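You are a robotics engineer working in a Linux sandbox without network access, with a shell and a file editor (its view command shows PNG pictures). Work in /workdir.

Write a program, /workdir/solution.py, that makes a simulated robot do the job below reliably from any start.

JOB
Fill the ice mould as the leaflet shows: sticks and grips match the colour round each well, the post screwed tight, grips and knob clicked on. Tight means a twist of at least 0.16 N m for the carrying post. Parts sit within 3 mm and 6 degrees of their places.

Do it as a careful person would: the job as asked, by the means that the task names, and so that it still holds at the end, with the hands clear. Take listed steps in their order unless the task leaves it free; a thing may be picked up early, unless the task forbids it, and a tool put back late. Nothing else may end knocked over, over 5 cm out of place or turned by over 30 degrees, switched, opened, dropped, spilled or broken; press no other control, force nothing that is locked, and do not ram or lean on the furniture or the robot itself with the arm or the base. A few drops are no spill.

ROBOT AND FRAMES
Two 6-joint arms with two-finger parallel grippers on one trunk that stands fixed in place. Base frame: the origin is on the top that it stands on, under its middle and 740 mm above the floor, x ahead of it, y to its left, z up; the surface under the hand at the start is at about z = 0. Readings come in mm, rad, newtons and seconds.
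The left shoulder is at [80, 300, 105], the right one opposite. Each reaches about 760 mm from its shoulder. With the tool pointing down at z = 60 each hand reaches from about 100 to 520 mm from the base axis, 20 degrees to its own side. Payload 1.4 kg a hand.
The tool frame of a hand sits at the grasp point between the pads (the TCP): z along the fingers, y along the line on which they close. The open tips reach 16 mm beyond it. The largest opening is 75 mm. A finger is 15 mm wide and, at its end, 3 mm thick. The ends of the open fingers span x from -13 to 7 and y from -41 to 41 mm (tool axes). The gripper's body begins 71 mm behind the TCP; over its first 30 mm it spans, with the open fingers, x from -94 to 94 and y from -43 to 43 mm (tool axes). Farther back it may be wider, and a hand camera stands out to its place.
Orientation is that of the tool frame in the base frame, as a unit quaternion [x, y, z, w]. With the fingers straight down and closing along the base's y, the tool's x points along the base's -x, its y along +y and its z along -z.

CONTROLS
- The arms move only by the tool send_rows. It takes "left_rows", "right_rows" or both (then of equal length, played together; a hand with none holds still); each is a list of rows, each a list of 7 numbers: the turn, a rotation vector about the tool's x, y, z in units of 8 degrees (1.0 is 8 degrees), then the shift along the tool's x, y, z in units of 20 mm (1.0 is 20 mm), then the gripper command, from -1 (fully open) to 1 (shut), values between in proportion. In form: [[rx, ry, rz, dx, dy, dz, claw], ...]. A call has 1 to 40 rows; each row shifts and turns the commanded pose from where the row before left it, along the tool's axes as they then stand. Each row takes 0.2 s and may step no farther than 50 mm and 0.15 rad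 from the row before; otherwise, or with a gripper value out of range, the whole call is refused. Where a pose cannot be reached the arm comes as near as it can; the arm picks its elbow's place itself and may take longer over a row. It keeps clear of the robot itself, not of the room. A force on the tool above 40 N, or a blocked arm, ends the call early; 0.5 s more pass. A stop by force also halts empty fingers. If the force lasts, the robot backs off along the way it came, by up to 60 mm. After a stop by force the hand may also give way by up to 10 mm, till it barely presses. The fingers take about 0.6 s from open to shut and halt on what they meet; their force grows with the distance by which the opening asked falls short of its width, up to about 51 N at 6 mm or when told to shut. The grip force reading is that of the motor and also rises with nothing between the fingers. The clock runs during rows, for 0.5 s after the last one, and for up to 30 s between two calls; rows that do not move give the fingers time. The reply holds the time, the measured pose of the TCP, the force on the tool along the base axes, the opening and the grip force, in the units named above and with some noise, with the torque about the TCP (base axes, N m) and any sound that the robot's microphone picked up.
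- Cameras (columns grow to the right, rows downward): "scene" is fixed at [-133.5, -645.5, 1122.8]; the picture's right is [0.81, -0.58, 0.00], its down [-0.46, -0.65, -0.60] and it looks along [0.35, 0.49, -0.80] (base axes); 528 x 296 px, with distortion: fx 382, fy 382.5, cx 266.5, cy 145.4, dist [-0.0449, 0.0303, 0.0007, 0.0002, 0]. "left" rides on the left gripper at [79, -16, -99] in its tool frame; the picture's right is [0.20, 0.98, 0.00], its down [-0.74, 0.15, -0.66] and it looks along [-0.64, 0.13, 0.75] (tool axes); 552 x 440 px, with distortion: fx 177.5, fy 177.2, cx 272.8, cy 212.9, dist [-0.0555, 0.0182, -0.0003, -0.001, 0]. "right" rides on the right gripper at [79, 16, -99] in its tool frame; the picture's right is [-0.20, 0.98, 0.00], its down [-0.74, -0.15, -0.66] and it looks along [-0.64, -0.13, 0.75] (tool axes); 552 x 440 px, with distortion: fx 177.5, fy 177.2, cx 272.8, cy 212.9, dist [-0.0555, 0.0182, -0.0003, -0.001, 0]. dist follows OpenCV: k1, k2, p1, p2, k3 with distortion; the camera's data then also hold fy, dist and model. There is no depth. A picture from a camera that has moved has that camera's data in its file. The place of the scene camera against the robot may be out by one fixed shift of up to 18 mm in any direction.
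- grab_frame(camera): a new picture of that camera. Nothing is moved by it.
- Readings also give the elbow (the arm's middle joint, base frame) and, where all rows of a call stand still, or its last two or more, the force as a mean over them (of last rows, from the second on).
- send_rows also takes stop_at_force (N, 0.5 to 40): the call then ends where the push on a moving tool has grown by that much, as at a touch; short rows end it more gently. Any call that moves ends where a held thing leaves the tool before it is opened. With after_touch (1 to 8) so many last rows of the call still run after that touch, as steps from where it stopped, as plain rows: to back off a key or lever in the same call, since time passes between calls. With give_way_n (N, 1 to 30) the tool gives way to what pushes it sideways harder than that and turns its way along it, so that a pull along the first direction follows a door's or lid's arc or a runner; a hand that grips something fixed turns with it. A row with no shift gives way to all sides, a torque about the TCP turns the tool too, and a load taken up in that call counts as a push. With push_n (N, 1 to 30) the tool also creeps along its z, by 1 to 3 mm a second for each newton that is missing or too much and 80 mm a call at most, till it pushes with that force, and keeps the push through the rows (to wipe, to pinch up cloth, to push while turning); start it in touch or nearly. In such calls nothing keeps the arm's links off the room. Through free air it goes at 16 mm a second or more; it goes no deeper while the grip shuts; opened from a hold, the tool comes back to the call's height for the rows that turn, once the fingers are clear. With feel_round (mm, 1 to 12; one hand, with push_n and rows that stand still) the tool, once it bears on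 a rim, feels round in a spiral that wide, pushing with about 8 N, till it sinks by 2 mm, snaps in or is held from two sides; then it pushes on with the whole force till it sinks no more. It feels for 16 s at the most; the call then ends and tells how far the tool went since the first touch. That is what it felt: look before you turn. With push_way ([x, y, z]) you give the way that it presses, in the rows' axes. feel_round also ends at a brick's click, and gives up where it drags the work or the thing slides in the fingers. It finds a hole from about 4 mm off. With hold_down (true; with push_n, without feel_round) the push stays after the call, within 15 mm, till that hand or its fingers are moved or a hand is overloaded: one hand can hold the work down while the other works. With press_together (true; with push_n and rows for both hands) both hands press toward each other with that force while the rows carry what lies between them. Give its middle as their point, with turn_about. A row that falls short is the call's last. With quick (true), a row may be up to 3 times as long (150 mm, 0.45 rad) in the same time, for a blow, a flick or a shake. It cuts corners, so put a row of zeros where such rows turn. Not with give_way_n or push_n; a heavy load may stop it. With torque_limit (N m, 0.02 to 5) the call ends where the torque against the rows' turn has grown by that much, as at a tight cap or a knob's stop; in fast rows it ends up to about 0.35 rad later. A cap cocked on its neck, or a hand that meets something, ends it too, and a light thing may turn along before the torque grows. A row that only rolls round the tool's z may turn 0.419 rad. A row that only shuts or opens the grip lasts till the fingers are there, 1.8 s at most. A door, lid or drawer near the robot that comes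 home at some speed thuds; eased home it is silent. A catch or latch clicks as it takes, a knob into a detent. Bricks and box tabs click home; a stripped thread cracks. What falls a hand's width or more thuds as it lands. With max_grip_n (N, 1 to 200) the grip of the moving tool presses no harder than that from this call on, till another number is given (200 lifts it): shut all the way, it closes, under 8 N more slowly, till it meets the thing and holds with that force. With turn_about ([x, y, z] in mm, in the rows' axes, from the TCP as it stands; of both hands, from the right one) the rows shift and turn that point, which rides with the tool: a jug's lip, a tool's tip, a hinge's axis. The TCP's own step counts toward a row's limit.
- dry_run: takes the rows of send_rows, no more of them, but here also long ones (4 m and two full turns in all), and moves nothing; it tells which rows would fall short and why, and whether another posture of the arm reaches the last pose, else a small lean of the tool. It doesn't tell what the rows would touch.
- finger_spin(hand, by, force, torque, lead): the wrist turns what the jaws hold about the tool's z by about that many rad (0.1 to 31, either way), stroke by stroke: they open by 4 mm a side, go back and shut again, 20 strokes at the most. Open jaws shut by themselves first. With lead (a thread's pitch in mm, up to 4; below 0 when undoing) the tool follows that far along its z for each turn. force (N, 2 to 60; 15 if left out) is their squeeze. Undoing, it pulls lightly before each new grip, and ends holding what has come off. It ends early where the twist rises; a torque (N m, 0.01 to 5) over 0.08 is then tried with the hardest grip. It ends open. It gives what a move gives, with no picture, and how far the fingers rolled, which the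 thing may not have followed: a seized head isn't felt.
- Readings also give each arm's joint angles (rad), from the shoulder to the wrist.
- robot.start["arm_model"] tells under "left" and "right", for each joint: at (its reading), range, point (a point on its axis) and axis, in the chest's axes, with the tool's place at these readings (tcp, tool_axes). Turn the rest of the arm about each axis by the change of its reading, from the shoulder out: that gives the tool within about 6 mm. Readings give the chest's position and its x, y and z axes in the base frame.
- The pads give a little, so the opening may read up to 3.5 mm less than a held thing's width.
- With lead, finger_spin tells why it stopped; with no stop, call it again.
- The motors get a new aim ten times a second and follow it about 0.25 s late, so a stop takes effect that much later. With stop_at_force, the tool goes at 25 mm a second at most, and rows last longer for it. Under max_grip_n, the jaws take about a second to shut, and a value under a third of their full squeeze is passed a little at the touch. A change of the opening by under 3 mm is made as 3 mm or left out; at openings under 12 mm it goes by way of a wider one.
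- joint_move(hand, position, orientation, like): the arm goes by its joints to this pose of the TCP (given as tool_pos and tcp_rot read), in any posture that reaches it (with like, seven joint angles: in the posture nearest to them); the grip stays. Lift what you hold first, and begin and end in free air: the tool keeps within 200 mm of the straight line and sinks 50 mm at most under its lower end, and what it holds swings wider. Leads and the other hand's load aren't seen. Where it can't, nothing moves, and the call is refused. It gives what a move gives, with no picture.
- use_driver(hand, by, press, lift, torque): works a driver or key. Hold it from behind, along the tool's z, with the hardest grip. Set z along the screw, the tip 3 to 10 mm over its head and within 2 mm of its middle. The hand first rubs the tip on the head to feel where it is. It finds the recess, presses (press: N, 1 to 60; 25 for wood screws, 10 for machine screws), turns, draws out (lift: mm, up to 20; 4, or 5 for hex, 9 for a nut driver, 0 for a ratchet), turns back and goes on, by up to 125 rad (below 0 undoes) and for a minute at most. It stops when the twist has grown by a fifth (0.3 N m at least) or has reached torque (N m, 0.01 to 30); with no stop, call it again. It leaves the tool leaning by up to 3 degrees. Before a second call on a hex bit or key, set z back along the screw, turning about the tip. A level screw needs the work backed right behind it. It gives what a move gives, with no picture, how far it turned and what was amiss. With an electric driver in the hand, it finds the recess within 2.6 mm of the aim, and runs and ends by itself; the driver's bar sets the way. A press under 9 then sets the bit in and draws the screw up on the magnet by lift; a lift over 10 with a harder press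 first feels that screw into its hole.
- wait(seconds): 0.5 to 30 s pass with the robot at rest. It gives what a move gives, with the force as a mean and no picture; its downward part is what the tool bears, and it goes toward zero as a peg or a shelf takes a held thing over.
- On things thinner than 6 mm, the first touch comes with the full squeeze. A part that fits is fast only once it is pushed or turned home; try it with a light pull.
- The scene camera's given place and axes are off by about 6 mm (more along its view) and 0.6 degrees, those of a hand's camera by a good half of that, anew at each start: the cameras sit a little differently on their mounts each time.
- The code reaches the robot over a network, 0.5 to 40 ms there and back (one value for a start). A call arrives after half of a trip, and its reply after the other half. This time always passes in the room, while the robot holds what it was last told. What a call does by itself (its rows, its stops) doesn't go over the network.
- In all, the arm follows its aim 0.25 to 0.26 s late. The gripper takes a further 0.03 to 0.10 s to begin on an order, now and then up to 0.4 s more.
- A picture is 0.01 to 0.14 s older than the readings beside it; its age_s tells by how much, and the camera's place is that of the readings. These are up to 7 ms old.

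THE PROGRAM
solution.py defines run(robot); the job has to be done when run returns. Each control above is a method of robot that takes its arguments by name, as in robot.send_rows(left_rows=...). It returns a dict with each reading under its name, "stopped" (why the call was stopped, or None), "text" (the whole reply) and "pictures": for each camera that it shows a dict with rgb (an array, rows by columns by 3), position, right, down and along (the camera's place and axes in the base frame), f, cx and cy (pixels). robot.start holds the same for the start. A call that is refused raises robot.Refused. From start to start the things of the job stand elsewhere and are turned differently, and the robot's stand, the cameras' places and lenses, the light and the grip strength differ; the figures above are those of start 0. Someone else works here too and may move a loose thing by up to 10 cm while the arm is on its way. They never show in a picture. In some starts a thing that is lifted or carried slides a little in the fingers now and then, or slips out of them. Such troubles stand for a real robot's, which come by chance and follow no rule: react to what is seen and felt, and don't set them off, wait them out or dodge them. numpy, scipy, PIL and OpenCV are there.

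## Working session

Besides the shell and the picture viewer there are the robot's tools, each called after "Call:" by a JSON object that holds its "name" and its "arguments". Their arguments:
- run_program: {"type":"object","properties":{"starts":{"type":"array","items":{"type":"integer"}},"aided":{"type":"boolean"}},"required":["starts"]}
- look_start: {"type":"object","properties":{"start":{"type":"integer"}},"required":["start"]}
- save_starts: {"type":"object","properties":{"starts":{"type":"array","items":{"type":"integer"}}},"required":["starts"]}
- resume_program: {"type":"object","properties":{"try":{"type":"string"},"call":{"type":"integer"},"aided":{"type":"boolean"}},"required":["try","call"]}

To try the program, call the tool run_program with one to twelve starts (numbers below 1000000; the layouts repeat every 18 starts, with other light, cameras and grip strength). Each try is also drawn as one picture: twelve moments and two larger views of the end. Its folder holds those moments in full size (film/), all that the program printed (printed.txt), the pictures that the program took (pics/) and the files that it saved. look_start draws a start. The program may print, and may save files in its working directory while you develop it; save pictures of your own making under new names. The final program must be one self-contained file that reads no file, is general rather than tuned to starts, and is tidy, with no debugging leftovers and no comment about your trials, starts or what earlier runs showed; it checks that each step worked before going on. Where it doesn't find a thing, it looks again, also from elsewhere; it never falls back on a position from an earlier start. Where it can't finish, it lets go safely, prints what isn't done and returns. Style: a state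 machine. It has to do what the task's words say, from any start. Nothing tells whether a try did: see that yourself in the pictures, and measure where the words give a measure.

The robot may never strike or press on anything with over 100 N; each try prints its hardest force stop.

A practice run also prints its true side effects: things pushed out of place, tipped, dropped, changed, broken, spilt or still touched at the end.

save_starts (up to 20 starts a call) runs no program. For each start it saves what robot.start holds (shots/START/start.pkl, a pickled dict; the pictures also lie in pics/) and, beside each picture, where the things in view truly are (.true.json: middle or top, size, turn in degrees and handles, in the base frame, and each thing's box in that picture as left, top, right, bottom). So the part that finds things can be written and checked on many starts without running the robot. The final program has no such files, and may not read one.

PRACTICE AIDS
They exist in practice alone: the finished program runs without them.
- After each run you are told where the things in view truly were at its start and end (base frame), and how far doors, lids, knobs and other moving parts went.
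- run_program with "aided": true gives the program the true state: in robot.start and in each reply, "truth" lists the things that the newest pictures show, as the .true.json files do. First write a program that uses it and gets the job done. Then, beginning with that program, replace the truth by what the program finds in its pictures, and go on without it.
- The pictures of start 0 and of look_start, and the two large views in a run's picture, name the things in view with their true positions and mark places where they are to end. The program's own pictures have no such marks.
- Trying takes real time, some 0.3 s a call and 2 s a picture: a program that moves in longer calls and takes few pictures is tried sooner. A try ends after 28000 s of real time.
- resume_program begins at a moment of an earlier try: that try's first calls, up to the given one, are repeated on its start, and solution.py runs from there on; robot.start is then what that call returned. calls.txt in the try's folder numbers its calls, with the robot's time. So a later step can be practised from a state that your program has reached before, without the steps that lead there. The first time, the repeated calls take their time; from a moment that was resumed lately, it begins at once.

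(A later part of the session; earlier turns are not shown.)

```bash
cd /workdir && wc -l src/*.py && cat src/t_task.py
```

```text
   152 src/a_geom.py
   179 src/b_vision.py
   369 src/c_parts.py
    70 src/d_hand.py
   272 src/e_arm.py
   204 src/f_plan.py
   247 src/g_table.py
   550 src/t_task.py
   129 src/z_dev.py
  2172 total
# ---------------------------------------------------------------- the job

SIGHTINGS = 8             # pictures of the block that calibrate an arm
CLUTCH_GRIP = 12          # N: slips on the post before its thread can come to harm
TIGHT_TWIST = 0.25        # N m beyond the joints' friction; 0.16 are asked for
CLICK_FORCES = (20, 26, 32)
NUDGES = [np.zeros(3), np.zeros(3), *(1.5 * level(np.arange(4) * np.pi / 2))]
AIM_BEYOND = {"grip": 1.1}   # a held grip looks this much farther from the camera than it is
LIKED_LEANS = (0.38, 0.24, 0.52)   # another one after each trouble
TOP_GRASP = 57.0          # height of the pads on a stick that stands in its tube
MOST_TROUBLES = 25


class State(Enum):
    START = auto()
    CHOOSE = auto()
    CALIBRATE = auto()
    LINK = auto()
    LOCATE = auto()
    SURVEY = auto()
    FIND_FALLEN = auto()
    PICK = auto()
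    CARRY = auto()
    ALIGN = auto()
    LOWER = auto()
    CLICK = auto()
    RELEASE = auto()
    CHECK = auto()
    CENTRE = auto()
    SET_DOWN = auto()
    STAND = auto()
    SCREW = auto()
    RECOVER = auto()
    FINISH = auto()


class Job:
    """The state machine: each state is a method that gives the next state."""

    def __init__(self, robot):
        self.robot, self.table, self.random = robot, Table(), np.random.default_rng(0)
        self.arms = {side: Arm(robot, side) for side in SIDE}
        self.arm, self.blocks, self.linked, self.tight = self.arms["left"], {}, False, False
        self.move, self.heading, self.frame, self.spot, self.attempts, self.regrip = NO_MOVE, 0.0, None, None, 0, False
        self.block_lost, self.lost_at, self.searches, self.views = False, None, 0, []
        self.troubles, self.patience, self.resets, self.unchecked, self.unclicked = 0, 0, 0, None, []

    def run(self, state=State.START):
        while state:
            try:
                state = getattr(self, state.name.lower())()
            except (Trouble, self.robot.Refused) as trouble:
                print("%s: %s" % (state.name, trouble))
                self.troubles += 1
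                state = State.RECOVER if self.troubles < MOST_TROUBLES else State.FINISH

    # ---- helpers

    def travel(self, goal):
        """Moves the working arm round all obstacles to a pose or to joint positions."""
        arm = self.arm
        arm.resync()
        goal = arm.line(goal, goal)[-1] if isinstance(goal, Pose) else goal
        arm.follow(arm.paced(route(arm, goal, self.table.obstacles(arm), self.random)))

    def use(self, side):
        """Parks the working arm if the other one is to work."""
        if side != self.arm.side:
            self.travel(PARKED[self.arm.side])
            self.arm = self.arms[side]
        return self.arm

    def look_round(self, foci, spread, earlier):
        self.travel(viewpoint(self.arm, foci, spread, earlier, self.table.obstacles(self.arm), self.random))
        return self.arm.look()

    def sight_load(self, view, settle=None):
        arm = self.arm
        self.regrip |= not fills(arm.load, arm.gap)
        arm.load = fit_load(view, arm.pose(), arm.load, self.table.solids(), settle, knocked=self.attempts > 0)

    def sight(self, load_too=True):
        """Finds the block, and the held part, in a new picture."""
        arm, table = self.arm, self.table
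        view, solids = arm.look(), table.solids()
        if arm.load:
            if load_too:
                self.sight_load(view)
            solids.append(arm.load.moved(arm.pose()))
        self.frame = fit_rings(view, table.block, solids, 3.0, 0.008)
        if self.frame is None:
            self.block_lost = True
            raise Trouble("the block isn't where it was")
        table.block = Block.at(self.frame)
        return view

    def fit_seated(self, site, spread):
        """Fits the part on a site to the newest picture."""
        part = self.table.seated(site).moved(self.frame)
        others = [other for other in self.table.solids() if norm((other.foot - part.foot)[:2]) > 5]
        return Fit(self.arm.view, part, spread, others, HIDDEN.get(site.kind, -1))

    def clasp(self, part):
        """Shuts the fingers on a part, and tells whether they have got it."""
        arm = self.arm
        arm.jaws(0)
        load = part.moved(arm.pose().inverse())
        if fills(load, arm.gap):
            load.foot[1] -= (load.foot + held_at(load) * load.axis)[1]   # the jaws centre it
            arm.load, arm.sounds = load, ""
        return arm.load is not None

    def aim(self, height):
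        """The tool pose that holds the load at this height over its site."""
        foot = self.frame(in_block(self.move.site, height) + NUDGES[self.attempts % len(NUDGES)])
        return upright(self.arm.load, foot + AIM_BEYOND.get(self.move.site.kind, 0.0) * level(self.heading), self.heading)

    def load_offset(self):
        """Where the load's foot is against its site, at the height of the block's top."""
        return self.frame.inverse()(self.arm.pose()(self.arm.load.foot)) - in_block(self.move.site, 0)

    def try_again(self, why):
        """Lifts the load for another attempt; after several it is put down and taken anew."""
        load, self.attempts = self.arm.load, self.attempts + 1
        if not self.arm.rise(HANDLING[load.kind].entry + 14 - self.load_offset()[2]):
            return State.RELEASE
        if self.attempts % len(NUDGES) == 0:
            self.regrip = True
            raise Trouble("the %s %s" % (load, why))
        return State.ALIGN

    def lose_load(self):
        """Notes where to look for a load that has left the fingers: on its site, if it was right over that."""
        table, site = self.table, self.move.site
        if not (site and self.frame and norm(self.load_offset()[:2]) < 15):
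            self.lost_at = self.arm.pose().p
        elif site.kind in CLICKING:
            table.loose.append(table.seated(site).moved(self.frame).shifted(5 * UP))
        else:
            table.filled.append(site)
            self.unchecked = site
        self.arm.load = None

    def swing(self, load, foot, heading, free=True):
        """Turns the hand about the upright through a point, to a heading."""
        headings = np.linspace(self.heading, heading, int(abs(heading - self.heading) / 0.13) + 2)[1:]
        path = [self.arm.joints(upright(load, foot, heading)) for heading in headings]
        if min(map(joint_room, path)) < 0:
            raise Trouble("the %s arm can't turn so far" % self.arm.side)
        self.arm.follow(path, free)
        self.heading = heading

    # ---- states

    def start(self):
        for side, arm in self.arms.items():
            arm.move(Pose(arm.pose().p + 40 * UP, attitude(0.0, 0.25)), Pose([340, 310 * SIDE[side], 200], attitude(0.0, 0.43)),
                     *([PARKED[side]] if arm is not self.arm else []), free=False)
        return State.CHOOSE

    def choose(self):
        table = self.table
        if self.block_lost:
            return State.LOCATE
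        if self.unchecked:
            return State.CHECK
        if self.arm.load:
            return State.SET_DOWN if self.regrip or self.troubles > self.patience else State.CARRY
        for side in SIDE:
            if side not in self.blocks:
                self.use(side)
                return State.CALIBRATE
            if len(self.blocks) == 2 and not self.linked:
                return State.LINK
            if any(TRAY_SIDE[kind] == side for kind, _ in table.missing()) and (self.linked or self.searches < 2):
                return State.SURVEY
        if POST in table.filled and not self.tight:
            return State.SCREW
        if not table.next_sites():
            return State.FINISH
        self.move = next_move(table, self.arms, LIKED_LEANS[self.troubles % len(LIKED_LEANS)])
        self.attempts, self.resets, self.regrip, self.patience = 0, 0, False, self.troubles + 3
        self.use(self.move.side)
        return State.PICK

    def calibrate(self):
        """Looks at the block from many poses, which shows how the arm and its camera truly stand."""
        arm, table, s = self.arm, self.table, SIDE[self.arm.side]
        self.travel(Pose([290, 150 * s - 50, 190], attitude(-0.8 * s, 0.35)))
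        views, sightings, tour = [arm.first_view], [], []
        for _ in range(3 * SIGHTINGS):
            view = arm.look()
            views.append(view)
            frame = fit_rings(view, table.block, [], 10, 0.04, (10, 7, 4, 2.5, 2)) if sightings else None
            frame = frame or table.find_block(view)
            if frame is None:
                self.travel(viewpoint(arm, [[330, -30, 0]], 150, views[1:], table.obstacles(arm), self.random))
                continue
            if sightings and norm(frame.p - table.block.centre) > 25:   # the block has been moved
                sightings, tour = [], []
            table.votes += ring_colours(view, frame, [])
            sightings.append((view, frame.inverse() @ view.pose))
            fingers = fit_fingers(views, arm.given_mount)
            table.block, misfits = arm.calibrate(sightings, fingers)
            while misfits.max() > 1.5:
                del sightings[misfits.argmax()]
                table.block, misfits = arm.calibrate(sightings, fingers)
            if len(sightings) == SIGHTINGS:
                self.blocks[arm.side] = table.block
                return State.CHOOSE
            tour = tour or calibration_poses(arm, table.block, [view.q for view, _ in sightings], SIGHTINGS - len(sightings),
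                                             table.obstacles(arm), self.random)
            self.travel(tour.pop(0))
        raise Trouble("the block can't be found")

    def link(self):
        """Shifts the right arm's frame onto the left one's, so that both see the block in one place."""
        left, right = self.blocks["left"], self.blocks["right"]
        if norm(left.centre - right.centre) > 30:
            self.use("left")
            self.locate()
            left = self.table.block
        self.arms["right"].base = left.frame() @ right.frame().inverse() @ self.arms["right"].base
        self.table.block, self.linked = left, True
        return State.CHOOSE

    def locate(self):
        """Finds the block after it has been moved."""
        table, views = self.table, []
        for count in range(5):
            views.append(self.look_round([table.block.centre], 70 + 20 * count, views))
            frame = table.find_block(views[-1])
            if frame is not None:
                table.block, self.block_lost = Block.at(frame), False
                return State.CHOOSE
        raise Trouble("the block can't be found")

    def survey(self):
        """Looks for the missing parts: where one was lost, else on their tray's side and then on the other side."""
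        table, views = self.table, []
        side = min(TRAY_SIDE[kind] for kind, _ in table.missing())
        kinds = [kind for kind in TRAY_SIDE if TRAY_SIDE[kind] == side]
        lost = self.lost_at is not None
        if lost:
            side, foci, spread = self.arm.side, [self.lost_at], 80
        else:
            side = OTHER[side] if self.linked and self.searches % 3 == 2 else side
            foci, spread = [table.block.centre + [-10, 260 * SIDE[side], 0]], 120
        over_tray = not lost and side == TRAY_SIDE[kinds[0]]
        self.lost_at, self.searches = None, self.searches + 1
        self.use(side)
        for count in range(5):
            views.append(self.look_round(foci, spread, views))
            table.review(views[-1], table.loose)
            if count:
                table.search(views, kinds)
                if not any(kind in kinds for kind, _ in table.missing()):
                    self.searches = 0
                    return State.CHOOSE
                found = [part.foot for part in table.loose if part.kind in kinds]
                foci, spread = (found, 60) if found and count < 3 and over_tray else (foci, 1.3 * spread)
        self.views = views
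        return State.FIND_FALLEN

    def find_fallen(self):
        """Searches the survey's pictures for a missing part that lies on its side, and makes sure of it from close by."""
        table, views = self.table, []
        agreed, part = table.search_fallen(self.views)
        if agreed > 0.45:
            for _ in range(3):
                views.append(self.look_round([part.middle()], 25, views))
            agreed, part = table.search_fallen(views)
        if agreed < 0.52:
            raise Trouble("not found: " + ", ".join(str(Part(kind, colour, UP)) for kind, colour in table.missing()))
        table.loose.append(part)
        self.searches = 0
        return State.CHOOSE

    def pick(self):
        arm, table, part, grasp = self.arm, self.table, self.move.part, self.move.grasp
        arm.opening = HANDLING[part.kind].opening
        self.travel(grasp.shifted(HOVER * UP))
        view = arm.look()
        fit = table.seek(view, part)
        gone = table.review(view, [other for other in table.loose if 0 < norm(other.foot - part.foot) < 150])
        if fit.agreed < 0.45:
            table.loose.remove(part)
            gone.append(part)
        if gone:
            self.lost_at = gone[-1].foot
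            raise Trouble("the %s isn't where it was" % gone[-1])
        if norm(fit.part.foot - part.foot) > 9:
            part.foot = fit.part.foot
            raise Trouble("the %s stands a little aside" % part)
        for _ in range(3):
            grasp, part.foot = grasp.shifted(fit.part.foot - part.foot), fit.part.foot
            arm.move(grasp.shifted(18 * UP), grasp)
            if abs(grasp.inverse()(arm.pose()(PAD))[1]) > 4.5:
                raise Trouble("the fingers don't get round the %s" % part)
            close = table.refit(arm.look(), part, 2.0, (5, 3, 2))
            fit = close if close.agreed > 0.45 else fit
            if norm((arm.pose()(PAD) - grasp(PAD) - (fit.part.foot - part.foot)) * [0.8, 0.8, 1]) < 3.2:
                break
        table.take(part)
        if not self.clasp(fit.part):
            self.lost_at = part.foot
            raise Trouble("the fingers missed the %s" % part)
        self.spot = part.foot
        if not (arm.rise(HOVER) and fills(arm.load, arm.gap)):
            raise Trouble("the %s doesn't come up with the hand" % part)
        self.sight_load(arm.look(), SWUNG if part.kind == "stick" else SHIFTED)
        return State.CARRY

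    def carry(self):
        arm, table, site = self.arm, self.table, self.move.site
        self.heading = site and placing_stance(table, arm, arm.load, site, None)[1]
        if self.heading is None:
            return State.SET_DOWN
        self.travel(upright(arm.load, table.block.frame()(in_block(site, HANDLING[site.kind].entry + 20)), self.heading))
        return State.ALIGN

    def align(self):
        """Brings the load's foot just over its site, by eye."""
        arm = self.arm
        for count in range(7):
            before = arm.load
            self.sight()
            if norm(arm.load.foot - before.foot) > 4:
                raise Trouble("the %s has slid in the fingers" % arm.load)
            goal = self.aim(HANDLING[arm.load.kind].entry + 6)
            if count and norm((arm.pose()(arm.load.foot) - goal(arm.load.foot))[:2]) < 1.2 + 0.09 * count ** 2:
                return State.LOWER
            arm.arrive(goal, arm.load.foot)
        raise Trouble("the %s can't be brought over its place" % arm.load)

    def lower(self):
        """Lowers the load gently past the rim that it has to clear, and on; where it catches it is rocked."""
        arm, kind = self.arm, self.arm.load.kind
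        for step, (height, limit) in enumerate(HANDLING[kind].steps):
            pose = self.aim(height)
            arm.move(pose, speed=5 + 4 * step, finish=4, free=False)
            for way in (np.pi / 2, 0.0, None):
                if step == 0:
                    self.sight(load_too=kind not in HIDDEN)
                offset = self.load_offset()
                if offset[2] < limit and norm(offset[:2]) < 7:
                    break
                if way is None or norm(offset[:2]) > 7:
                    return self.try_again("doesn't go into place")
                arm.rock(pose, pose(arm.load.foot) + (offset[2] - height) * UP, self.heading + way)
        return State.CLICK if kind in CLICKING else State.RELEASE

    def click(self):
        """Pushes the load home, harder and harder till it is heard to snap."""
        arm, q, pushed = self.arm, self.arm.at(), 0
        with suppress(Trouble):   # a hard push may count as a blocked arm
            for force in CLICK_FORCES:
                arm.press(q, np.linspace(pushed, force, int((force - pushed) / 6) + 2)[1:])
                pushed = force
                if arm.heard_click() or norm(arm.force) > 31:
                    break
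        arm.press(q, [pushed / 2, 0])
        if not arm.heard_click():
            if self.attempts < 4:
                return self.try_again("doesn't click")
            self.unclicked.append(self.move.site)
        return State.RELEASE

    def release(self):
        arm, opening = self.arm, HANDLING[self.move.site.kind].opening
        arm.load, self.unchecked = None, self.move.site
        self.table.filled.append(self.move.site)
        arm.jaws(opening)
        if arm.gap < opening - 5:   # the fingers are caught in what is underneath and would take it along
            arm.jaws(0)
            arm.rise(12)
            arm.jaws(opening)
        arm.rise(HOVER + 5)
        return State.CHECK

    def check(self):
        """Makes sure by eye that the last part is in its place, from elsewhere if it doesn't show."""
        table, site, views, scores = self.table, self.unchecked, [], []
        while True:
            views.append(self.sight())
            fit = self.fit_seated(site, standing(1.5, 3.0))
            scores += [fit.agreed] if fit.shown > 0.3 else []
            if max(scores, default=0) > 0.55 or len(views) == 3:
                break
            self.travel(viewpoint(self.arm, [fit.part.foot], 50, views, table.obstacles(self.arm), self.random))
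        self.unchecked = None
        if scores and np.mean(scores) < 0.42:
            table.filled.remove(site)
            self.lost_at = fit.part.foot
            raise Trouble("the %s isn't in its place" % fit.part)
        return State.CENTRE if site.kind == "stick" else State.CHOOSE

    def centre(self):
        """A stick has play in its tube: one that stands too far to one side is taken by its top and set in again."""
        arm, table, site, axis = self.arm, self.table, self.move.site, self.move.grasp.R[2]
        fit = self.fit_seated(site, standing(2.0, 0.05))
        stick = fit.part.moved(self.frame.inverse())
        if fit.agreed < 0.55 or norm(stick.foot - table.seated(site).foot) < 1.4 + 0.15 * self.resets:
            return State.CHOOSE
        load = Part(stick.kind, stick.colour, PAD - TOP_GRASP * axis, axis)
        _, self.heading = best_stance(arm, load, fit.part.foot, HOVER + 20, table.obstacles(arm, site=site))
        if self.heading is None:
            return State.CHOOSE
        arm.opening, self.unchecked, self.attempts, self.resets = HANDLING["stick"].opening, site, 0, self.resets + 1
        self.travel(upright(load, fit.part.foot + HOVER * UP, self.heading))
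        self.sight()
        grasp = upright(load, self.frame(stick.foot), self.heading)
        arm.move(grasp.shifted(18 * UP))
        for _ in range(4):
            arm.arrive(grasp, PAD)
            if norm(arm.pose()(PAD) - grasp(PAD)) < 2.8:
                break
        else:
            raise Trouble("the fingers don't get round the %s" % stick)
        if not self.clasp(stick.moved(self.frame)):
            raise Trouble("the fingers missed the %s" % stick)
        table.filled.remove(site)
        self.unchecked = None
        if not arm.rise(HOVER + 20):
            return State.RELEASE
        self.sight_load(arm.look(), ASKEW)
        return State.ALIGN

    def set_down(self):
        """Brings the load over a free spot, to be taken again from there."""
        arm, table, load, laid = self.arm, self.table, self.arm.load, self.move.laid
        if laid:
            self.travel(toppled(load, laid).shifted(30 * UP))
            self.spot = laid.foot
            arm.move(toppled(load, laid).shifted(10 * UP), speed=12)
            return State.STAND
        spots = [self.move.spot] if self.move.site is None else table.free_spots() or [self.spot]
        (_, heading), self.spot = max(((placing_stance(table, arm, load, None, spot), spot) for spot in spots),
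                                      key=lambda choice: choice[0][0])
        if heading is None:
            raise Trouble("there is no place to put the %s down" % load)
        self.travel(upright(load, self.spot + 30 * UP, heading))
        self.sight_load(arm.look())
        arm.move(upright(arm.load, self.spot + 10 * UP, heading), speed=12)
        return State.STAND

    def stand(self):
        """Lowers the load till it is felt to stand, and lets go of it."""
        arm, load, start = self.arm, self.arm.load, self.arm.pose()
        with suppress(Trouble):   # a load that is barely held may leave the fingers as it lands
            for depth in np.arange(5, (start(load.foot) - self.spot)[2] + 20, 5):
                arm.move(start.shifted(-depth * UP), speed=6, finish=5, free=False)
                if arm.pose().p[2] - start.p[2] + depth > 3.5:
                    break
        part = load.moved(arm.pose())
        self.table.loose.append(Part(part.kind, part.colour, [*part.foot[:2], self.spot[2]], part.axis if part.lies() else UP))
        arm.load = None
        arm.jaws(HANDLING[load.kind].opening)
        arm.rise(HOVER + 5)
        return State.CHOOSE

    def screw(self):
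        """Runs the post down stroke by stroke with a grip that slips when it is home, then tightens it."""
        table, opening = self.table, HANDLING["post"].opening
        post = Part("post", None, table.block.centre + 2 * UP)
        sweeps = {side: widest_sweep(arm, post, table.obstacles(arm, site=POST)) for side, arm in self.arms.items()}
        side = max(sweeps, key=lambda side: sweeps[side][0] * (1.15 if side == self.arm.side else 1))
        sweep, load, headings = sweeps[side]
        if not sweep:
            raise Trouble("no arm can turn the post")
        arm, middle = self.use(side), np.mean(headings)
        arm.opening, self.heading = opening, middle
        self.travel(upright(load, post.foot + (HOVER + 5) * UP, middle))
        self.sight()
        foot = self.frame(2 * UP)
        arm.move(upright(load, foot + 30 * UP, middle), upright(load, foot, middle))
        self.swing(load, foot, middle - 0.2)
        friction, turned = arm.torque[2], 0.0
        while not self.tight:
            if turned > 50:
                raise Trouble("the post doesn't get tight")
            arm.resync()
            self.swing(load, foot, headings[0])
            arm.jaws(0, CLUTCH_GRIP)
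            if abs(arm.gap - post.width(HANDLING["post"].grasp)) > 6:
                self.unchecked = POST
                raise Trouble("the fingers missed the post")
            self.swing(load, foot - 4 * UP, headings[-1], free=False)
            turned, home = turned + sweep, arm.torque[2] - friction > 0.1
            arm.jaws(opening)
            if home or turned > 32:
                self.tight = self.tighten(load, foot, middle)
        self.swing(load, foot, middle)
        arm.rise(HOVER + 5)
        return State.CHOOSE

    def tighten(self, load, foot, middle):
        """Turns the post on in small steps with the full grip; tells whether the twist has come up."""
        arm = self.arm
        self.swing(load, foot, middle + 0.35)
        self.swing(load, foot, middle + 0.2)
        friction, twist = arm.torque[2], 0.0
        arm.jaws(0)
        while twist < TIGHT_TWIST and self.heading > middle - 0.25:
            self.swing(load, foot - 5 * UP, self.heading - 0.03, free=False)
            twist = arm.torque[2] - friction
        arm.jaws(HANDLING["post"].opening)
        return twist >= TIGHT_TWIST

    def recover(self):
        """Gets the hand free and up after any trouble."""
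        arm = self.arm
        arm.mishaps.append(arm.pose())
        if arm.load and not arm.holds():
            self.lose_load()
        if not arm.load:
            if arm.opening == 0 and arm.gap > 2:
                arm.jaws(min(arm.gap + 8, FULL_GAP))
            arm.rise(45)
            arm.jaws(max(arm.opening, 40))
            return State.CHOOSE
        over_spot = norm((arm.pose()(arm.load.foot) - self.spot)[:2]) < 8
        if over_spot and not fills(arm.load, arm.gap):   # it has slipped on the way up, and is too weakly held to be carried
            return State.STAND
        if not (arm.rise(20) and arm.rise(25)):
            return State.STAND if over_spot or self.move.site is None else State.RELEASE
        self.sight_load(arm.look())
        return State.CHOOSE

    def finish(self):
        """Lets go of everything, takes the hands away, and tells what isn't done."""
        for step in (self.let_go, lambda: self.travel(PARKED[self.arm.side])):
            try:
                step()
            except (Trouble, self.robot.Refused) as trouble:
                print("FINISH: %s" % trouble)
        undone = ["the %s isn't on" % self.table.seated(site) for site in SITES if site not in self.table.filled]
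        undone += ["the %s wasn't heard to click" % self.table.seated(site) for site in self.unclicked]
        undone += [] if self.tight else ["the post isn't tight"]
        print("Not done: " + "; ".join(undone) if undone else "The mould is filled.")

    def let_go(self):
        if self.recover() is State.CHOOSE and self.arm.load:
            self.set_down()
        if self.arm.load:
            self.stand()


def run(robot):
    Job(robot).run()
```

```bash
cd /workdir && cat src/c_parts.py src/g_table.py
```

```text
# ---------------------------------------------------------------- parts

# Each shape is a stack of cylinders (radius, from, to), measured from its foot.
SHAPES = {
    "post": [(9.7, 0, 79), (13.6, 79, 100), (5.0, 100, 114)],
    "tube": [(14.3, 0, 2.5), (17.0, 2.5, 50)],
    "stick": [(8.8, 0, 2.5), (10.7, 2.5, 59.3), (10.0, 59.3, 60.3)],
    "grip": [(20.7, 0, 29), (19.3, 29, 30.5), (8.0, 30.5, 48), (6.9, 48, 49)],
    "knob": [(14.2, 0, 1), (15.2, 1, 18.5), (19.4, 18.5, 20), (21.0, 20, 28.5), (18.4, 28.5, 31)],
}
TOP_EDGES = {"post": ("plain", 13.3, 100), "tube": ("ridge", 15.25, 50), "stick": ("plain", 10.0, 60.3)}
COLLAR = {"post": 18, "stick": 12}
WEIGHTS = {"post": 1.5}
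COLOURS = ("purple", "orange", "green")

# grasp: height of the pads above the part's foot; opening: of the jaws, to go round it.
# Then heights of its foot above the block: where it meets what it goes on, and at home; and the steps by which
# it is lowered, each as the height aimed at and the height that it has to get below.
Handling = namedtuple("Handling", "grasp opening entry seat steps")
HANDLING = {
    "post": Handling(88, 44, 14, 0, ((6.5, 10.5), (1, 9))),
    "tube": Handling(36, 48, 0, -19, ((-8, -4), (-20, -14))),
    "stick": Handling(53, 36, 31, -15, ((22.5, 26.5), (-4, 4))),
    "grip": Handling(45, 32, 43, 20, ((26, 28.5), (22.5, 26.5))),
    "knob": Handling(22, 56, 114, 100, ((106.5, 110.5), (100, 107))),
}
HIDDEN = {"tube": 21, "stick": 48}   # so much of a seated part is out of sight
CLICKING = ("grip", "knob")
HOVER = 40.0


class Part:
    def __init__(self, kind, colour, foot, axis=UP):
        self.kind, self.colour, self.foot, self.axis = kind, colour, np.array(foot, float), unit(np.array(axis, float))
        self.shape = SHAPES[kind]
        self.height, self.radius = self.shape[-1][2], max(step[0] for step in self.shape)

    def __str__(self):
        return " ".join(filter(None, [self.colour, self.kind]))

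    def moved(self, pose):
        return Part(self.kind, self.colour, pose(self.foot), pose.R @ self.axis)

    def shifted(self, by):
        return Part(self.kind, self.colour, self.foot + by, self.axis)

    def laid(self, spot, heading):
        """The part as it rests on its side, with its middle over a spot."""
        radius, low, _ = max(self.shape)
        slope = (radius - self.shape[0][0]) / low if low > self.height / 2 else 0.0
        foot = spot + (radius - slope * low) * UP - self.height / 2 * level(heading)
        return Part(self.kind, self.colour, foot, level(heading) + slope * UP)

    def middle(self):
        return self.foot + self.axis * self.height / 2

    def lies(self):
        return self.axis[2] < 0.7

    def width(self, height):
        """What the pads feel at this height over the foot."""
        return 2 * max((radius for radius, low, high in self.shape if low - 4 < height < high + 6), default=-FULL_GAP)

    def surface(self):
        return np.vstack([self.circle(radius, height, 0, 8)[0] for radius, low, high in self.shape
                          for height in np.linspace(low, high, int((high - low) / 20) + 2)])

    def cylinders(self):
        """Upright cylinders (x, y, radius, top) that contain the part."""
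        if self.lies():
            return [[x, y, radius + 1, z + radius] for radius, low, high in self.shape
                    for x, y, z in self.foot + np.arange(low, high + 4, 8)[:, None] * self.axis]
        return [[*self.foot[:2], radius, self.foot[2] + high] for radius, _, high in self.shape
                if not any(wider > radius and higher > high for wider, _, higher in self.shape)]

    def blocks(self, eye, points, margin, beyond=1.0):
        """Whether the line of sight to each point (or so many times as far) passes through the part."""
        start, rays = eye - self.foot, points - eye
        z, dz = start @ self.axis, rays @ self.axis
        dz = np.where(abs(dz) < 1e-6, 1e-6, dz)
        start, rays = start - z * self.axis, rays - dz[:, None] * self.axis
        a, b = (rays * rays).sum(1) + 1e-9, rays @ start
        hit = np.zeros(len(points), bool)
        for radius, low, high in self.shape:
            root = b * b - a * (start @ start - (radius + margin) ** 2)
            half = np.sqrt(np.maximum(root, 0))
            t0, t1 = (low - margin - z) / dz, (high + margin - z) / dz
            enter = np.maximum(np.maximum((-b - half) / a, np.minimum(t0, t1)), 0)
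            leave = np.minimum(np.minimum((half - b) / a, np.maximum(t0, t1)), beyond)
            hit |= (root > 0) & (enter < leave)
        return hit

    def outline(self, eye, spacing=2.0):
        """Points on the part's silhouette, the directions along it, and those out of it."""
        toward = eye - self.foot
        toward = toward - (toward @ self.axis) * self.axis
        pieces = []
        for radius, low, high in self.shape:
            pieces += [self.circle(radius, low, -1, spacing), self.circle(radius, high, 1, spacing)]
            if norm(toward) > 1.05 * radius:
                heights = np.arange(low + spacing, high - spacing / 2, spacing)[:, None]
                for graze in np.arccos(radius / norm(toward)) * np.array([1, -1]):
                    radial = rot(graze * self.axis) @ unit(toward)
                    pieces.append(np.broadcast_arrays(self.foot + heights * self.axis + radius * radial, self.axis, radial))
        edge = np.concatenate(pieces, 1)
        return edge[:, ~self.blocks(eye, edge[0] + 0.05 * edge[2], 0.0, beyond=9.0)]

    def circle(self, radius, height, facing, spacing):
        u = unit(np.cross(self.axis, [0.8, 0.5, 0.3]))
        angles = np.arange(0, 2 * np.pi, spacing / radius)[:, None]
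        radial = np.cos(angles) * u + np.sin(angles) * np.cross(self.axis, u)
        points = self.foot + height * self.axis + radius * radial
        return np.array([points, np.cross(self.axis, radial), radial + facing * self.axis])

    def edges(self, eye, sunk):
        """The edges to be looked for, each with the way in which it shows; the lowest so many mm are out of sight."""
        outline = self.outline(eye)
        heights = (outline[0] - self.foot) @ self.axis
        if self.kind not in TOP_EDGES:
            return [("colour", outline[:, heights > sunk])]
        style, radius, height = TOP_EDGES[self.kind]
        top = self.circle(radius, height, 0, 1.5)
        return [("plain" if self.kind == "post" else "colour", outline[:, (heights > sunk) & (abs(heights - height) > 0.1)]),
                (style, top[:, ~self.blocks(eye, top[0] + 0.1 * self.axis, 0.0)])]


# The colour of each part: direction in RGB, range of brightness, and the angle at which a colour is no longer like it.
NEUTRAL = (0.577, 0.577, 0.577)
LOOKS = {
    ("stick", "green"): ((0.56, 0.76, 0.33), 50, 170, 0.22), ("grip", "green"): ((0.44, 0.80, 0.41), 110, 300, 0.22),
    ("stick", "orange"): ((0.89, 0.44, 0.13), 140, 290, 0.25), ("grip", "orange"): ((0.85, 0.48, 0.20), 180, 350, 0.18),
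    ("stick", "purple"): ((0.81, 0.35, 0.46), 55, 180, 0.25), ("grip", "purple"): ((0.64, 0.38, 0.67), 110, 340, 0.22),
    ("tube", None): (NEUTRAL, 250, 400, 0.13), ("knob", None): (NEUTRAL, 170, 450, 0.09),
    ("post", None): (NEUTRAL, 130, 450, 0.11),
}


def likeness(rgb, kind, colour):
    """From 0 to 1, how much each pixel has the part's hue."""
    direction, low, _, limit = LOOKS[kind, colour]
    brightness = norm(rgb) + 1e-3
    angle = np.arccos(np.minimum(rgb @ unit(np.array(direction)) / brightness, 1))
    return (np.clip(1 - angle / limit, 0, 0.8) / 0.8 * (brightness > 0.6 * low)).astype(np.float32)


def edge_strength(view, part, style, at, normals, reach):
    """How much each place along the normals looks like the part's edge; 1 is just enough."""
    offsets, change = view.profiles(view.rgb, at, normals, reach)
    if style == "plain":
        return offsets, norm(change) / 10
    if style == "ridge":
        blue = cv2.GaussianBlur(np.ascontiguousarray(view.rgb[..., 2]), (0, 0), 0.7)
        inner, middle, outer = (view.sample(blue, at[:, None] + (offsets[:, None] + d) * normals[:, None]) for d in (-3, 0, 3))
        return offsets, np.sqrt(np.maximum(middle - inner, 0) * np.maximum(middle - outer, 0)) / 4
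    direction, low, high, _ = LOOKS[part.kind, part.colour]
    direction = unit(np.array(direction, np.float32))
    unlike = norm(view.rgb - np.clip(view.rgb @ direction, low, high)[..., None] * direction)
    toward = np.maximum(-view.profiles(unlike, at, normals, reach)[1], 0)
    return offsets, toward / 4 if part.kind == "tube" else np.sqrt(toward * norm(change)) / 12


class Fit:
    """A part moved onto its edges in a picture.

    The columns of spread are the likely moves: shifts of the part's middle and turns about it.
    shown is the share of its edges that is in view, agreed the share of those that fits,
    and ends_agreed the same for the edges that the third move shifts."""

    def __init__(self, view, part, spread, others=(), sunk=-1.0, reaches=(5, 3, 2)):
        self.part, self.shown, self.agreed, self.ends_agreed, self.covariance = part, 0.0, 0.0, 0.0, spread @ spread.T
        middle, total = part.middle(), np.zeros(spread.shape[1] + 1)

        def motion(x):
            move = spread @ x[:-1]
            return STILL.turned(move[3:], middle).shifted(move[:3])

        for reach in reaches:
            now, rows, count = motion(total), [], 0
            for style, (points, tangents, outward) in part.moved(now).edges(view.pose.p, sunk):
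                at, normals = view.across(points, tangents, outward)
                shown = view.shows(points, at, others, 2.0)
                count += len(shown)
                if not shown.any():
                    continue
                points, at, normals = now.inverse()(points[shown]), at[shown], normals[shown]
                offsets, strength = edge_strength(view, part, style, at, normals, reach)
                errors, height = peaks(offsets, strength, np.exp(-(offsets / reach) ** 2 / 2))
                slopes = [((view.pixels(motion(total + 1e-3 * e)(points)) - at) * normals).sum(1) / 1e-3
                          for e in np.eye(len(total))[:-1]]
                swell = 0.0 if style == "ridge" else 0.25
                rows += list(np.column_stack([errors - swell * total[-1], height > 1, *slopes, np.full(len(at), swell)]))
            if len(rows) < 15:
                return
            rows = np.array(rows)
            errors, found, slopes = rows[:, 0], rows[:, 1], rows[:, 2:]
            step, information = robust_step(slopes, errors, found / 0.8 ** 2, np.eye(len(total)), -total, max(reach / 2, 1.0))
            total += step
        self.part, self.shown = part.moved(motion(total)), len(rows) / count
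        fitting = found * (abs(errors - slopes @ step) < 0.9)
        self.agreed, self.ends_agreed = np.mean(fitting), np.average(fitting, weights=abs(slopes[:, 2]))
        self.covariance = spread @ np.linalg.inv(information)[:-1, :-1] @ spread.T


LYING = np.diag([5, 5, 5, 0.1, 0.1, 0.1])


def standing(aside, up):
    return np.diag([aside, aside, up, 0, 0, 0])[:, :3]


def held_at(load):
    """How far from the foot of a held part (tool frame) the pads are."""
    return (PAD - load.foot) @ load.axis


def fills(load, gap, slide=0.0):
    """Whether a held part, slid so far along its axis, is as wide as the gap between the fingers."""
    return abs(load.width(held_at(load) - slide) - gap) < 5


def slides(load, gap):
    """How far a held part may have slid along its axis."""
    back = np.arange(3.5, max(held_at(load) - HANDLING[load.kind].grasp, 0) + 4, 3.5)
    return [slide for slide in (0, *back, *np.arange(-3.5, -33, -3.5)) if fills(load, gap, slide)]


# How far a part may settle in the jaws as it is lifted: across the pads, toward one of them, along its axis,
# and in turns about the first two. A stick swings on its way out of its collar, and hangs askew when taken by its top.
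SHIFTED, SWUNG, ASKEW = (1.2, 0.4, 1.2, 0, 0), (1.2, 0.4, 1.2, 0, 0.025), (0.2, 0.4, 1.2, 0.03, 0)


def fit_load(view, tool, load, solids, settle, knocked):
    """The held part (tool frame): as it was, unless the picture shows clearly that it has slid or swivelled.

    With a way to settle, a good fit close by is taken as well; a knocked part is readily believed to have swivelled."""
    part, jaws, pad = load.moved(tool), tool.R[:, 1], tool(PAD)

    def fit(slide, angle, spread):
        start = part.shifted(slide * part.axis).moved(STILL.turned(angle * jaws, pad))
        across = np.cross(jaws, start.axis)
        moves = [[*way, 0, 0, 0] for way in (across, jaws, start.axis)]
        moves += [[*np.cross(way, start.middle() - pad), *way] for way in (across, jaws)]
        return Fit(view, start, np.transpose(moves) * spread, solids)

    def in_hand(fit):
        return fit.part.moved(tool.inverse())

    if not fills(load, view.gap):   # it has slipped on to a thinner end, and may hang askew
        fits = [fit(slide, angle, [1.5, 0.6, 1.5, 0.02, 0.05]) for slide in slides(load, view.gap) for angle in (0, 0.06, -0.06)]
        return in_hand(max(fits, key=lambda fit: (fit.agreed + fit.ends_agreed) * fills(in_hand(fit), view.gap)))
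    fits = [fit(slide, 0, settle or [0.6, 0.4, 1.2, 0, 0]) for slide in slides(load, view.gap)]
    stay, best = fits[0], max(fits, key=lambda fit: fit.ends_agreed * (fit.shown > 0.33))
    if best.shown > 0.33 and best.ends_agreed > max(0.5, stay.ends_agreed + 0.25):
        return in_hand(best)
    if settle:
        return in_hand(stay) if stay.agreed > 0.62 else load
    best = max((fit(0, angle, [0.3, 0.4, 1.0, 0, 0.05]) for angle in (0, 0.06, -0.06)), key=lambda fit: fit.agreed)
    needed = max(0.75, stay.agreed + (-0.02 if knocked else 0.2))
    return in_hand(best) if best.shown > 0.48 and best.agreed > needed and norm(best.part.foot - part.foot) > 1.2 else load


def ring_colours(view, frame, solids):
    """For each well, how much of its ring in the picture has each of the colours."""
    hues = np.array([LOOKS["grip", colour][0] for colour in COLOURS])
    hues, votes = unit(hues - hues.mean(1, keepdims=True)), np.zeros((6, 3))
    for k in range(6):
        points = frame(WELL_CIRCLE * level(k * np.pi / 3) + 21.5 * level(np.arange(24) * np.pi / 12))
        at = view.pixels(points)
        rgb = view.sample(view.rgb, at)[view.shows(points, at, solids, 2.0)]
        votes[k] = (unit(rgb - rgb.mean(1, keepdims=True)) @ hues.T > 0.8).sum(0) / len(points)
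    return votes


def standout(view, kind, colour, feet):
    """How well a part standing on each of the feet would stand out in the picture, and how far that counts."""
    radius, low, high = {"post": (13.6, 100, 100), "stick": (10.7, 14, 56), "knob": (21, 27, 31)}.get(kind, max(SHAPES[kind]))
    u = unit((view.pose.p - feet) * [1, 1, 0])[:, None]
    v = np.cross(UP, u)
    heights = np.linspace(low, high, 4)

    def mean(image, places):
        a, b, z = np.array(places).T[:, :, None]
< truncated lines 284-348 >
...like, inside) * view.sees(outside)).mean(1)
    while len(guesses) < 16 and score.max(initial=0) > 0.4:
        m, k = np.unravel_index(score.argmax(), score.shape)
        score[np.ix_(norm(middles - middles[m]) < 10, axes @ axes[k] > 0.9)] = 0
        guesses.append(Part(kind, colour, middles[m] - axes[k] * model.height / 2, axes[k]))
    return guesses


def search_fallen(views, kind, colour, known, places):
    """How well a part on its side fits the pictures at its best place, and the part there."""
    return max((fit_fallen(views[k:] + views[:k], guess, known) for k, view in enumerate(views)
                for guess in fallen_guesses(view, kind, colour, known, places)), key=lambda found: found[0], default=(0.0, None))


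def fit_fallen(views, part, known):
    """How well a lying part fits the pictures, in which it is fitted one after the other, and where it then is."""
    views, spread, fits = [view for view in views if steep(view, part.middle())], LYING, []
    for view in 2 * views:
        fits.append(Fit(view, part, spread, known, -1, (7, 5, 3, 2)))
        part, spread = fits[-1].part, np.linalg.cholesky(fits[-1].covariance + 0.03 * LYING ** 2)
    fits = fits[len(views):]
    return sum(fit.agreed * fit.shown for fit in fits) / (sum(fit.shown for fit in fits) + 0.3) * part.lies(), part
# ---------------------------------------------------------------- what is where

Site = namedtuple("Site", "kind well")   # the well is None for the block's middle
POST = Site("post", None)
SITES = [POST, *(Site(kind, k) for kind in ("tube", "stick", "grip") for k in range(6)), Site("knob", None)]
TRAY_SIDE = {"post": "right", "tube": "left", "stick": "left", "grip": "right", "knob": "right"}
PARKED = {side: Pose([210, 470 * s, 220], attitude(0.85 * s, 0.3)) for side, s in SIDE.items()}


def in_block(site, height):
    """A point on a site's axis, in the block's frame."""
    return height * UP + (0 if site.well is None else WELL_CIRCLE * level(site.well * np.pi / 3))


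class Table:
    """What is known of the things on the table."""

    def __init__(self):
        self.block, self.votes, self.begun = None, np.zeros((6, 3)), False
        self.loose, self.vacated, self.seen, self.filled = [], [], [], []

    def colour(self, site):
        return COLOURS[self.votes[site.well].argmax()] if site.kind in ("stick", "grip") else None

    def seated(self, site):
        """The part that belongs on a site, in the block's frame."""
        return Part(site.kind, self.colour(site), in_block(site, HANDLING[site.kind].seat))

    def solids(self, without=None):
        return [*(part for part in self.loose if part is not without),
                *(self.seated(site).moved(self.block.frame()) for site in self.filled)]

    def perched(self, site):
        """The loose parts that stand right on a site."""
        return [part for part in self.loose if norm((part.foot - self.block.frame()(in_block(site, 0)))[:2]) < 10]

    def next_sites(self):
        """The empty sites of the first step that isn't finished."""
        empty = [site for site in SITES if site not in self.filled]
        return [site for site in empty if site.kind == empty[0].kind]

    def missing(self, load=None):
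        """How many parts of each kind and colour are needed but not found."""
        needed = Counter((site.kind, self.colour(site)) for site in SITES if site not in self.filled)
        return needed - Counter((part.kind, part.colour) for part in [*self.loose, load] if part)

    def bounds(self):
        """Two corners of the area that the block and the parts take up."""
        spread = np.array([self.block.centre + BLOCK_RADIUS * level(heading) for heading in (0.0, np.pi / 2, -np.pi / 2)]
                          + [foot + [15, 0, 0] for foot in self.seen])
        return spread.min(0), spread.max(0)

    def obstacles(self, arm, without=None, site=None):
        """All that an arm has to keep clear of; with a site, apart from what lies right under the fingers there."""
        other = -SIDE[arm.side]
        unseen = max([TRAY_TOP + SHAPES[kind][-1][2] for kind, _ in self.missing(arm.load)], default=0)
        cylinders = [[*arm.foot[:2], 60, 115], [*arm.foot[:2], 38, 180], [60, 300 * other, 70, 500], [210, 470 * other, 140, 500],
                     [0, 0, 60, 600], wall(np.zeros(2), np.pi, 600)]   # the robot itself and its camera's pole
        if self.block is None:
            return Obstacles([*cylinders, wall(np.zeros(2), 0.0, unseen)])
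        centre, (low, high) = self.block.centre, self.bounds()
        cylinders += [wall(high + 25, 0.0, 60), wall(high + 60, 0.0, 600)]
        cylinders += [wall(high + 70, np.pi / 2, 100), wall(low - 70, -np.pi / 2, 100)]
        cylinders += [wall(centre + 125 * level(heading), heading, unseen) for heading in np.pi / 2 * np.arange(1, 4)]
        top = BLOCK_TOP + (unseen if self.begun else 0) - (12 if site else 0)
        cylinders += [[*centre[:2], BLOCK_RADIUS + 1, top], [*centre[:2], 5, BLOCK_TOP + 15]]
        for part in self.solids(without):
            if not site or norm((part.foot - self.block.frame()(in_block(site, 0)))[:2]) > 5:
                cylinders += part.cylinders()
        return Obstacles(cylinders)

    def find_block(self, view):
        """The block's frame from a search of the whole picture, with the wells numbered as before; or None."""
        seated = [self.seated(site) for site in self.filled]
        frame = find_block(view, seated, self.block.turn if self.block else 0.0)
        if frame is None:
            return None
        votes = ring_colours(view, frame, [part.moved(frame) for part in seated])
        steps = max((0, 1, -1), key=lambda k: (np.roll(votes, -k, 0) * self.votes).sum())
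        return frame @ Pose(np.zeros(3), rot_z(steps * np.pi / 3))

    def refit(self, view, part, aside=4.0, reaches=(7, 5, 3, 2), start=0.0):
        sunk = -1 if part.lies() else COLLAR.get(part.kind, -1)
        return Fit(view, part.shifted(start), standing(aside, 1.0), self.solids(part), sunk, reaches)

    def seek(self, view, part):
        """The part's fit at its known place, or else a good one close by."""
        fit = self.refit(view, part)
        if fit.agreed < 0.5 and fit.shown > 0.4:
            starts = np.vstack([10 * k * level(np.arange(6 * k) * np.pi / (3 * k)) for k in (1, 2)])
            near = max((self.refit(view, part, start=start) for start in starts), key=lambda fit: fit.agreed * (fit.shown > 0.5))
            fit = near if near.shown > 0.5 and near.agreed > 0.68 else fit
        return fit

    def review(self, view, parts):
        """Corrects the places of parts that the picture shows well; forgets those that are gone, and gives them."""
        gone = []
        for part in (part for part in parts if steep(view, part.foot)):
            fit = self.seek(view, part)
            if fit.shown > 0.7 and fit.agreed < 0.3:
                gone.append(part)
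            elif fit.shown > 0.7 and fit.agreed > 0.68 and norm(fit.part.foot - part.foot) > 6:
                part.foot = fit.part.foot
        self.loose = [part for part in self.loose if part not in gone]
        return gone

    def places(self, step):
        """A grid over the table, and over the bare block once a part may have got there."""
        x, y = np.meshgrid(np.arange(70, 600, step), np.arange(-640, 560, step), indexing="ij")
        places = np.stack([x, y, np.full_like(x, TRAY_TOP)], -1).reshape(-1, 3)
        on_block = norm((places - self.block.centre)[:, :2]) < BLOCK_RADIUS + 5
        places[on_block, 2] = BLOCK_TOP
        return places if self.begun and not self.filled else places[~on_block]

    def search(self, views, kinds):
        for (kind, colour), count in sorted(self.missing().items(), key=lambda item: item[0][1] is None):
            if kind in kinds:
                found = search_parts(views, kind, colour, count, self.solids(), self.places(3.0))
                self.loose += found
                self.seen += [part.foot for part in found]

    def search_fallen(self, views):
        places, (low, high) = self.places(4.0), self.bounds()
        places = places[(places[:, 0] < high[0] + 25) & (places[:, 1] > low[1] - 70) & (places[:, 1] < high[1] + 70)]
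        return max((search_fallen(views, kind, colour, self.solids(), places) for kind, colour in self.missing()),
                   key=lambda found: found[0])

    def take(self, part):
        self.loose.remove(part)
        self.begun = True
        if part.kind not in COLLAR and not part.lies() and part.foot[2] < BLOCK_TOP:
            self.vacated.append(part.foot)

    def free_spots(self):
        """Flat places: on the trays where something has stood, or on the block while that is bare."""
        if not self.filled:
            return list(self.block.frame()(25 * level(np.pi / 6 + np.arange(6) * np.pi / 3)))
        return [spot for spot in self.vacated if all(norm((spot - part.foot)[:2]) > part.radius + 28 for part in self.loose)]


# ---------------------------------------------------------------- choosing the next move

# A part is taken by an arm with the tool at a pose, and brought to a site, stood on a spot, or laid down as shown.
Move = namedtuple("Move", "merit side part grasp site spot laid", defaults=(None,) * 6)
NO_MOVE = Move(-np.inf)
GOOD_MOVE, FAIR_MOVE = 11.0, 0.0
LEANS = np.arange(-0.32, 0.85, 0.07)


def placing_stance(table, arm, load, site, spot, part=None):
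    """The best stance for bringing a load to a site or spot; the part is that load while it still stands on the table."""
    obstacles = table.obstacles(arm, without=part, site=site)
    if site is None:
        return best_stance(arm, load, spot, HOVER, obstacles)
    handling, clicking = HANDLING[site.kind], site.kind in CLICKING
    lowest = handling.seat - 2 if clicking else handling.steps[-1][0]
    return best_stance(arm, load, table.block.frame()(in_block(site, lowest)), max(handling.entry + 20 - lowest, HOVER),
                       obstacles, clicking)


def best_move(table, arm, parts, site, spot, liked_lean):
    """The best way for one arm to bring one of the parts to a site or spot; nearer parts are tried first."""
    best, placing = NO_MOVE, {}
    for part in sorted(parts, key=lambda part: norm(part.foot - arm.foot)):
        obstacles = table.obstacles(arm, without=part)
        for lean in sorted(LEANS, key=lambda lean: abs(lean - liked_lean)):
            load, cost = held(part, lean), 8 * abs(lean - liked_lean)
            if best.merit > BEST_STANCE - 2 - cost:
                break
            if lean not in placing:
                placing[lean] = placing_stance(table, arm, load, site, spot, part)[0]
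            if placing[lean] - cost > best.merit:
                merit, heading = best_stance(arm, load, part.foot, HOVER, obstacles)
                if min(merit, placing[lean]) - cost > best.merit:
                    best = Move(min(merit, placing[lean]) - cost, arm.side, part, upright(load, part.foot, heading), site, spot)
        if best.merit >= min(GOOD_MOVE, max(placing.values()) - 3):
            break
    return best


def lying_stances(table, arms, part, lying, most_lean):
    """The ways of having a part in the hand as it lies or would lie: each as its merit, the arm and the load."""
    for arm in arms.values():
        obstacles = table.obstacles(arm, without=part)
        for share, lean, way in product((1.0, 0.72, 0.55), np.arange(0.7, most_lean, 0.1), (1, -1)):
            load = held(part, way * lean, share)
            merit = stance_merit(arm, toppled(load, lying).shifted(7 * UP), HANDLING[part.kind].opening, HOVER, obstacles)
            if merit > -np.inf:
                yield merit, arm, load


def righting_move(table, arms, part, lying):
    """The best way to take a part, lying so, with such a lean that a turn of the hand stands it on a free spot."""
    best = NO_MOVE
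    for (merit, arm, load), spot in product(lying_stances(table, arms, part, lying, 1.55), table.free_spots()):
        if merit > best.merit:
            merit = min(merit, placing_stance(table, arm, load, None, spot, part)[0])
            best = Move(merit, arm.side, part, toppled(load, lying), None, spot) if merit > best.merit else best
    return best


def fallen_move(table, arms, part):
    """Stands a lying part up; or first lays it on a free spot so that this can be done."""
    best, takings = righting_move(table, arms, part, part), list(lying_stances(table, arms, part, part, 2.45))
    obstacles = {side: table.obstacles(arm, without=part) for side, arm in arms.items()}
    for spot, heading in product(table.free_spots(), np.arange(12) * np.pi / 6):
        laid = part.laid(spot, heading)
        if best.merit > FAIR_MOVE or obstacles["left"].clearance(laid.surface() + 10 * UP) < 7:
            continue
        move = NO_MOVE
        for merit, arm, load in takings:
            pose, opening = toppled(load, laid).shifted(7 * UP), HANDLING[part.kind].opening
            merit = min(merit, stance_merit(arm, pose, opening, HOVER, obstacles[arm.side], to_beat=move.merit))
            move = Move(merit, arm.side, part, toppled(load, part), laid=laid) if merit > move.merit else move
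        if move.merit > best.merit and righting_move(table, arms, part, laid).merit > FAIR_MOVE + 2:
            best = move
    if best.side is None:
        raise Trouble("no arm can stand the fallen %s up" % part)
    return best


def next_move(table, arms, liked_lean):
    """Fills the farthest empty site first; where no arm reaches both part and site, one hands it on to the other."""
    sites = table.next_sites()
    near = arms[TRAY_SIDE[sites[0].kind]]
    far = arms[OTHER[near.side]]
    site = max(sites, key=lambda site: (len(table.perched(site)), norm(table.block.frame()(in_block(site, 0)) - near.foot)))
    parts = table.perched(site) or [part for part in table.loose if (part.kind, part.colour) == (site.kind, table.colour(site))]
    if all(part.lies() for part in parts):
        return fallen_move(table, arms, parts[0])
    parts = [part for part in parts if not part.lies()]
    best = best_move(table, near, parts, site, None, liked_lean)
    if best.merit < GOOD_MOVE - 4:
        best = max(best, best_move(table, far, parts, site, None, liked_lean), key=lambda move: move.merit)
    if best.merit >= FAIR_MOVE:
        return best
    for giver, taker in ((near, near), (near, far), (far, near)):
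        for spot in sorted(table.free_spots(), key=lambda spot: max(norm(spot - giver.foot), norm(spot - taker.foot)))[:3]:
            if best_move(table, taker, [Part(site.kind, table.colour(site), spot)], site, None, liked_lean).merit > FAIR_MOVE + 2:
                relay = best_move(table, giver, parts, None, spot, liked_lean)
                if relay.merit > FAIR_MOVE:
                    return relay
    if best.side is None:
        raise Trouble("no arm can bring the %s to its place" % table.seated(site))
    return best
```

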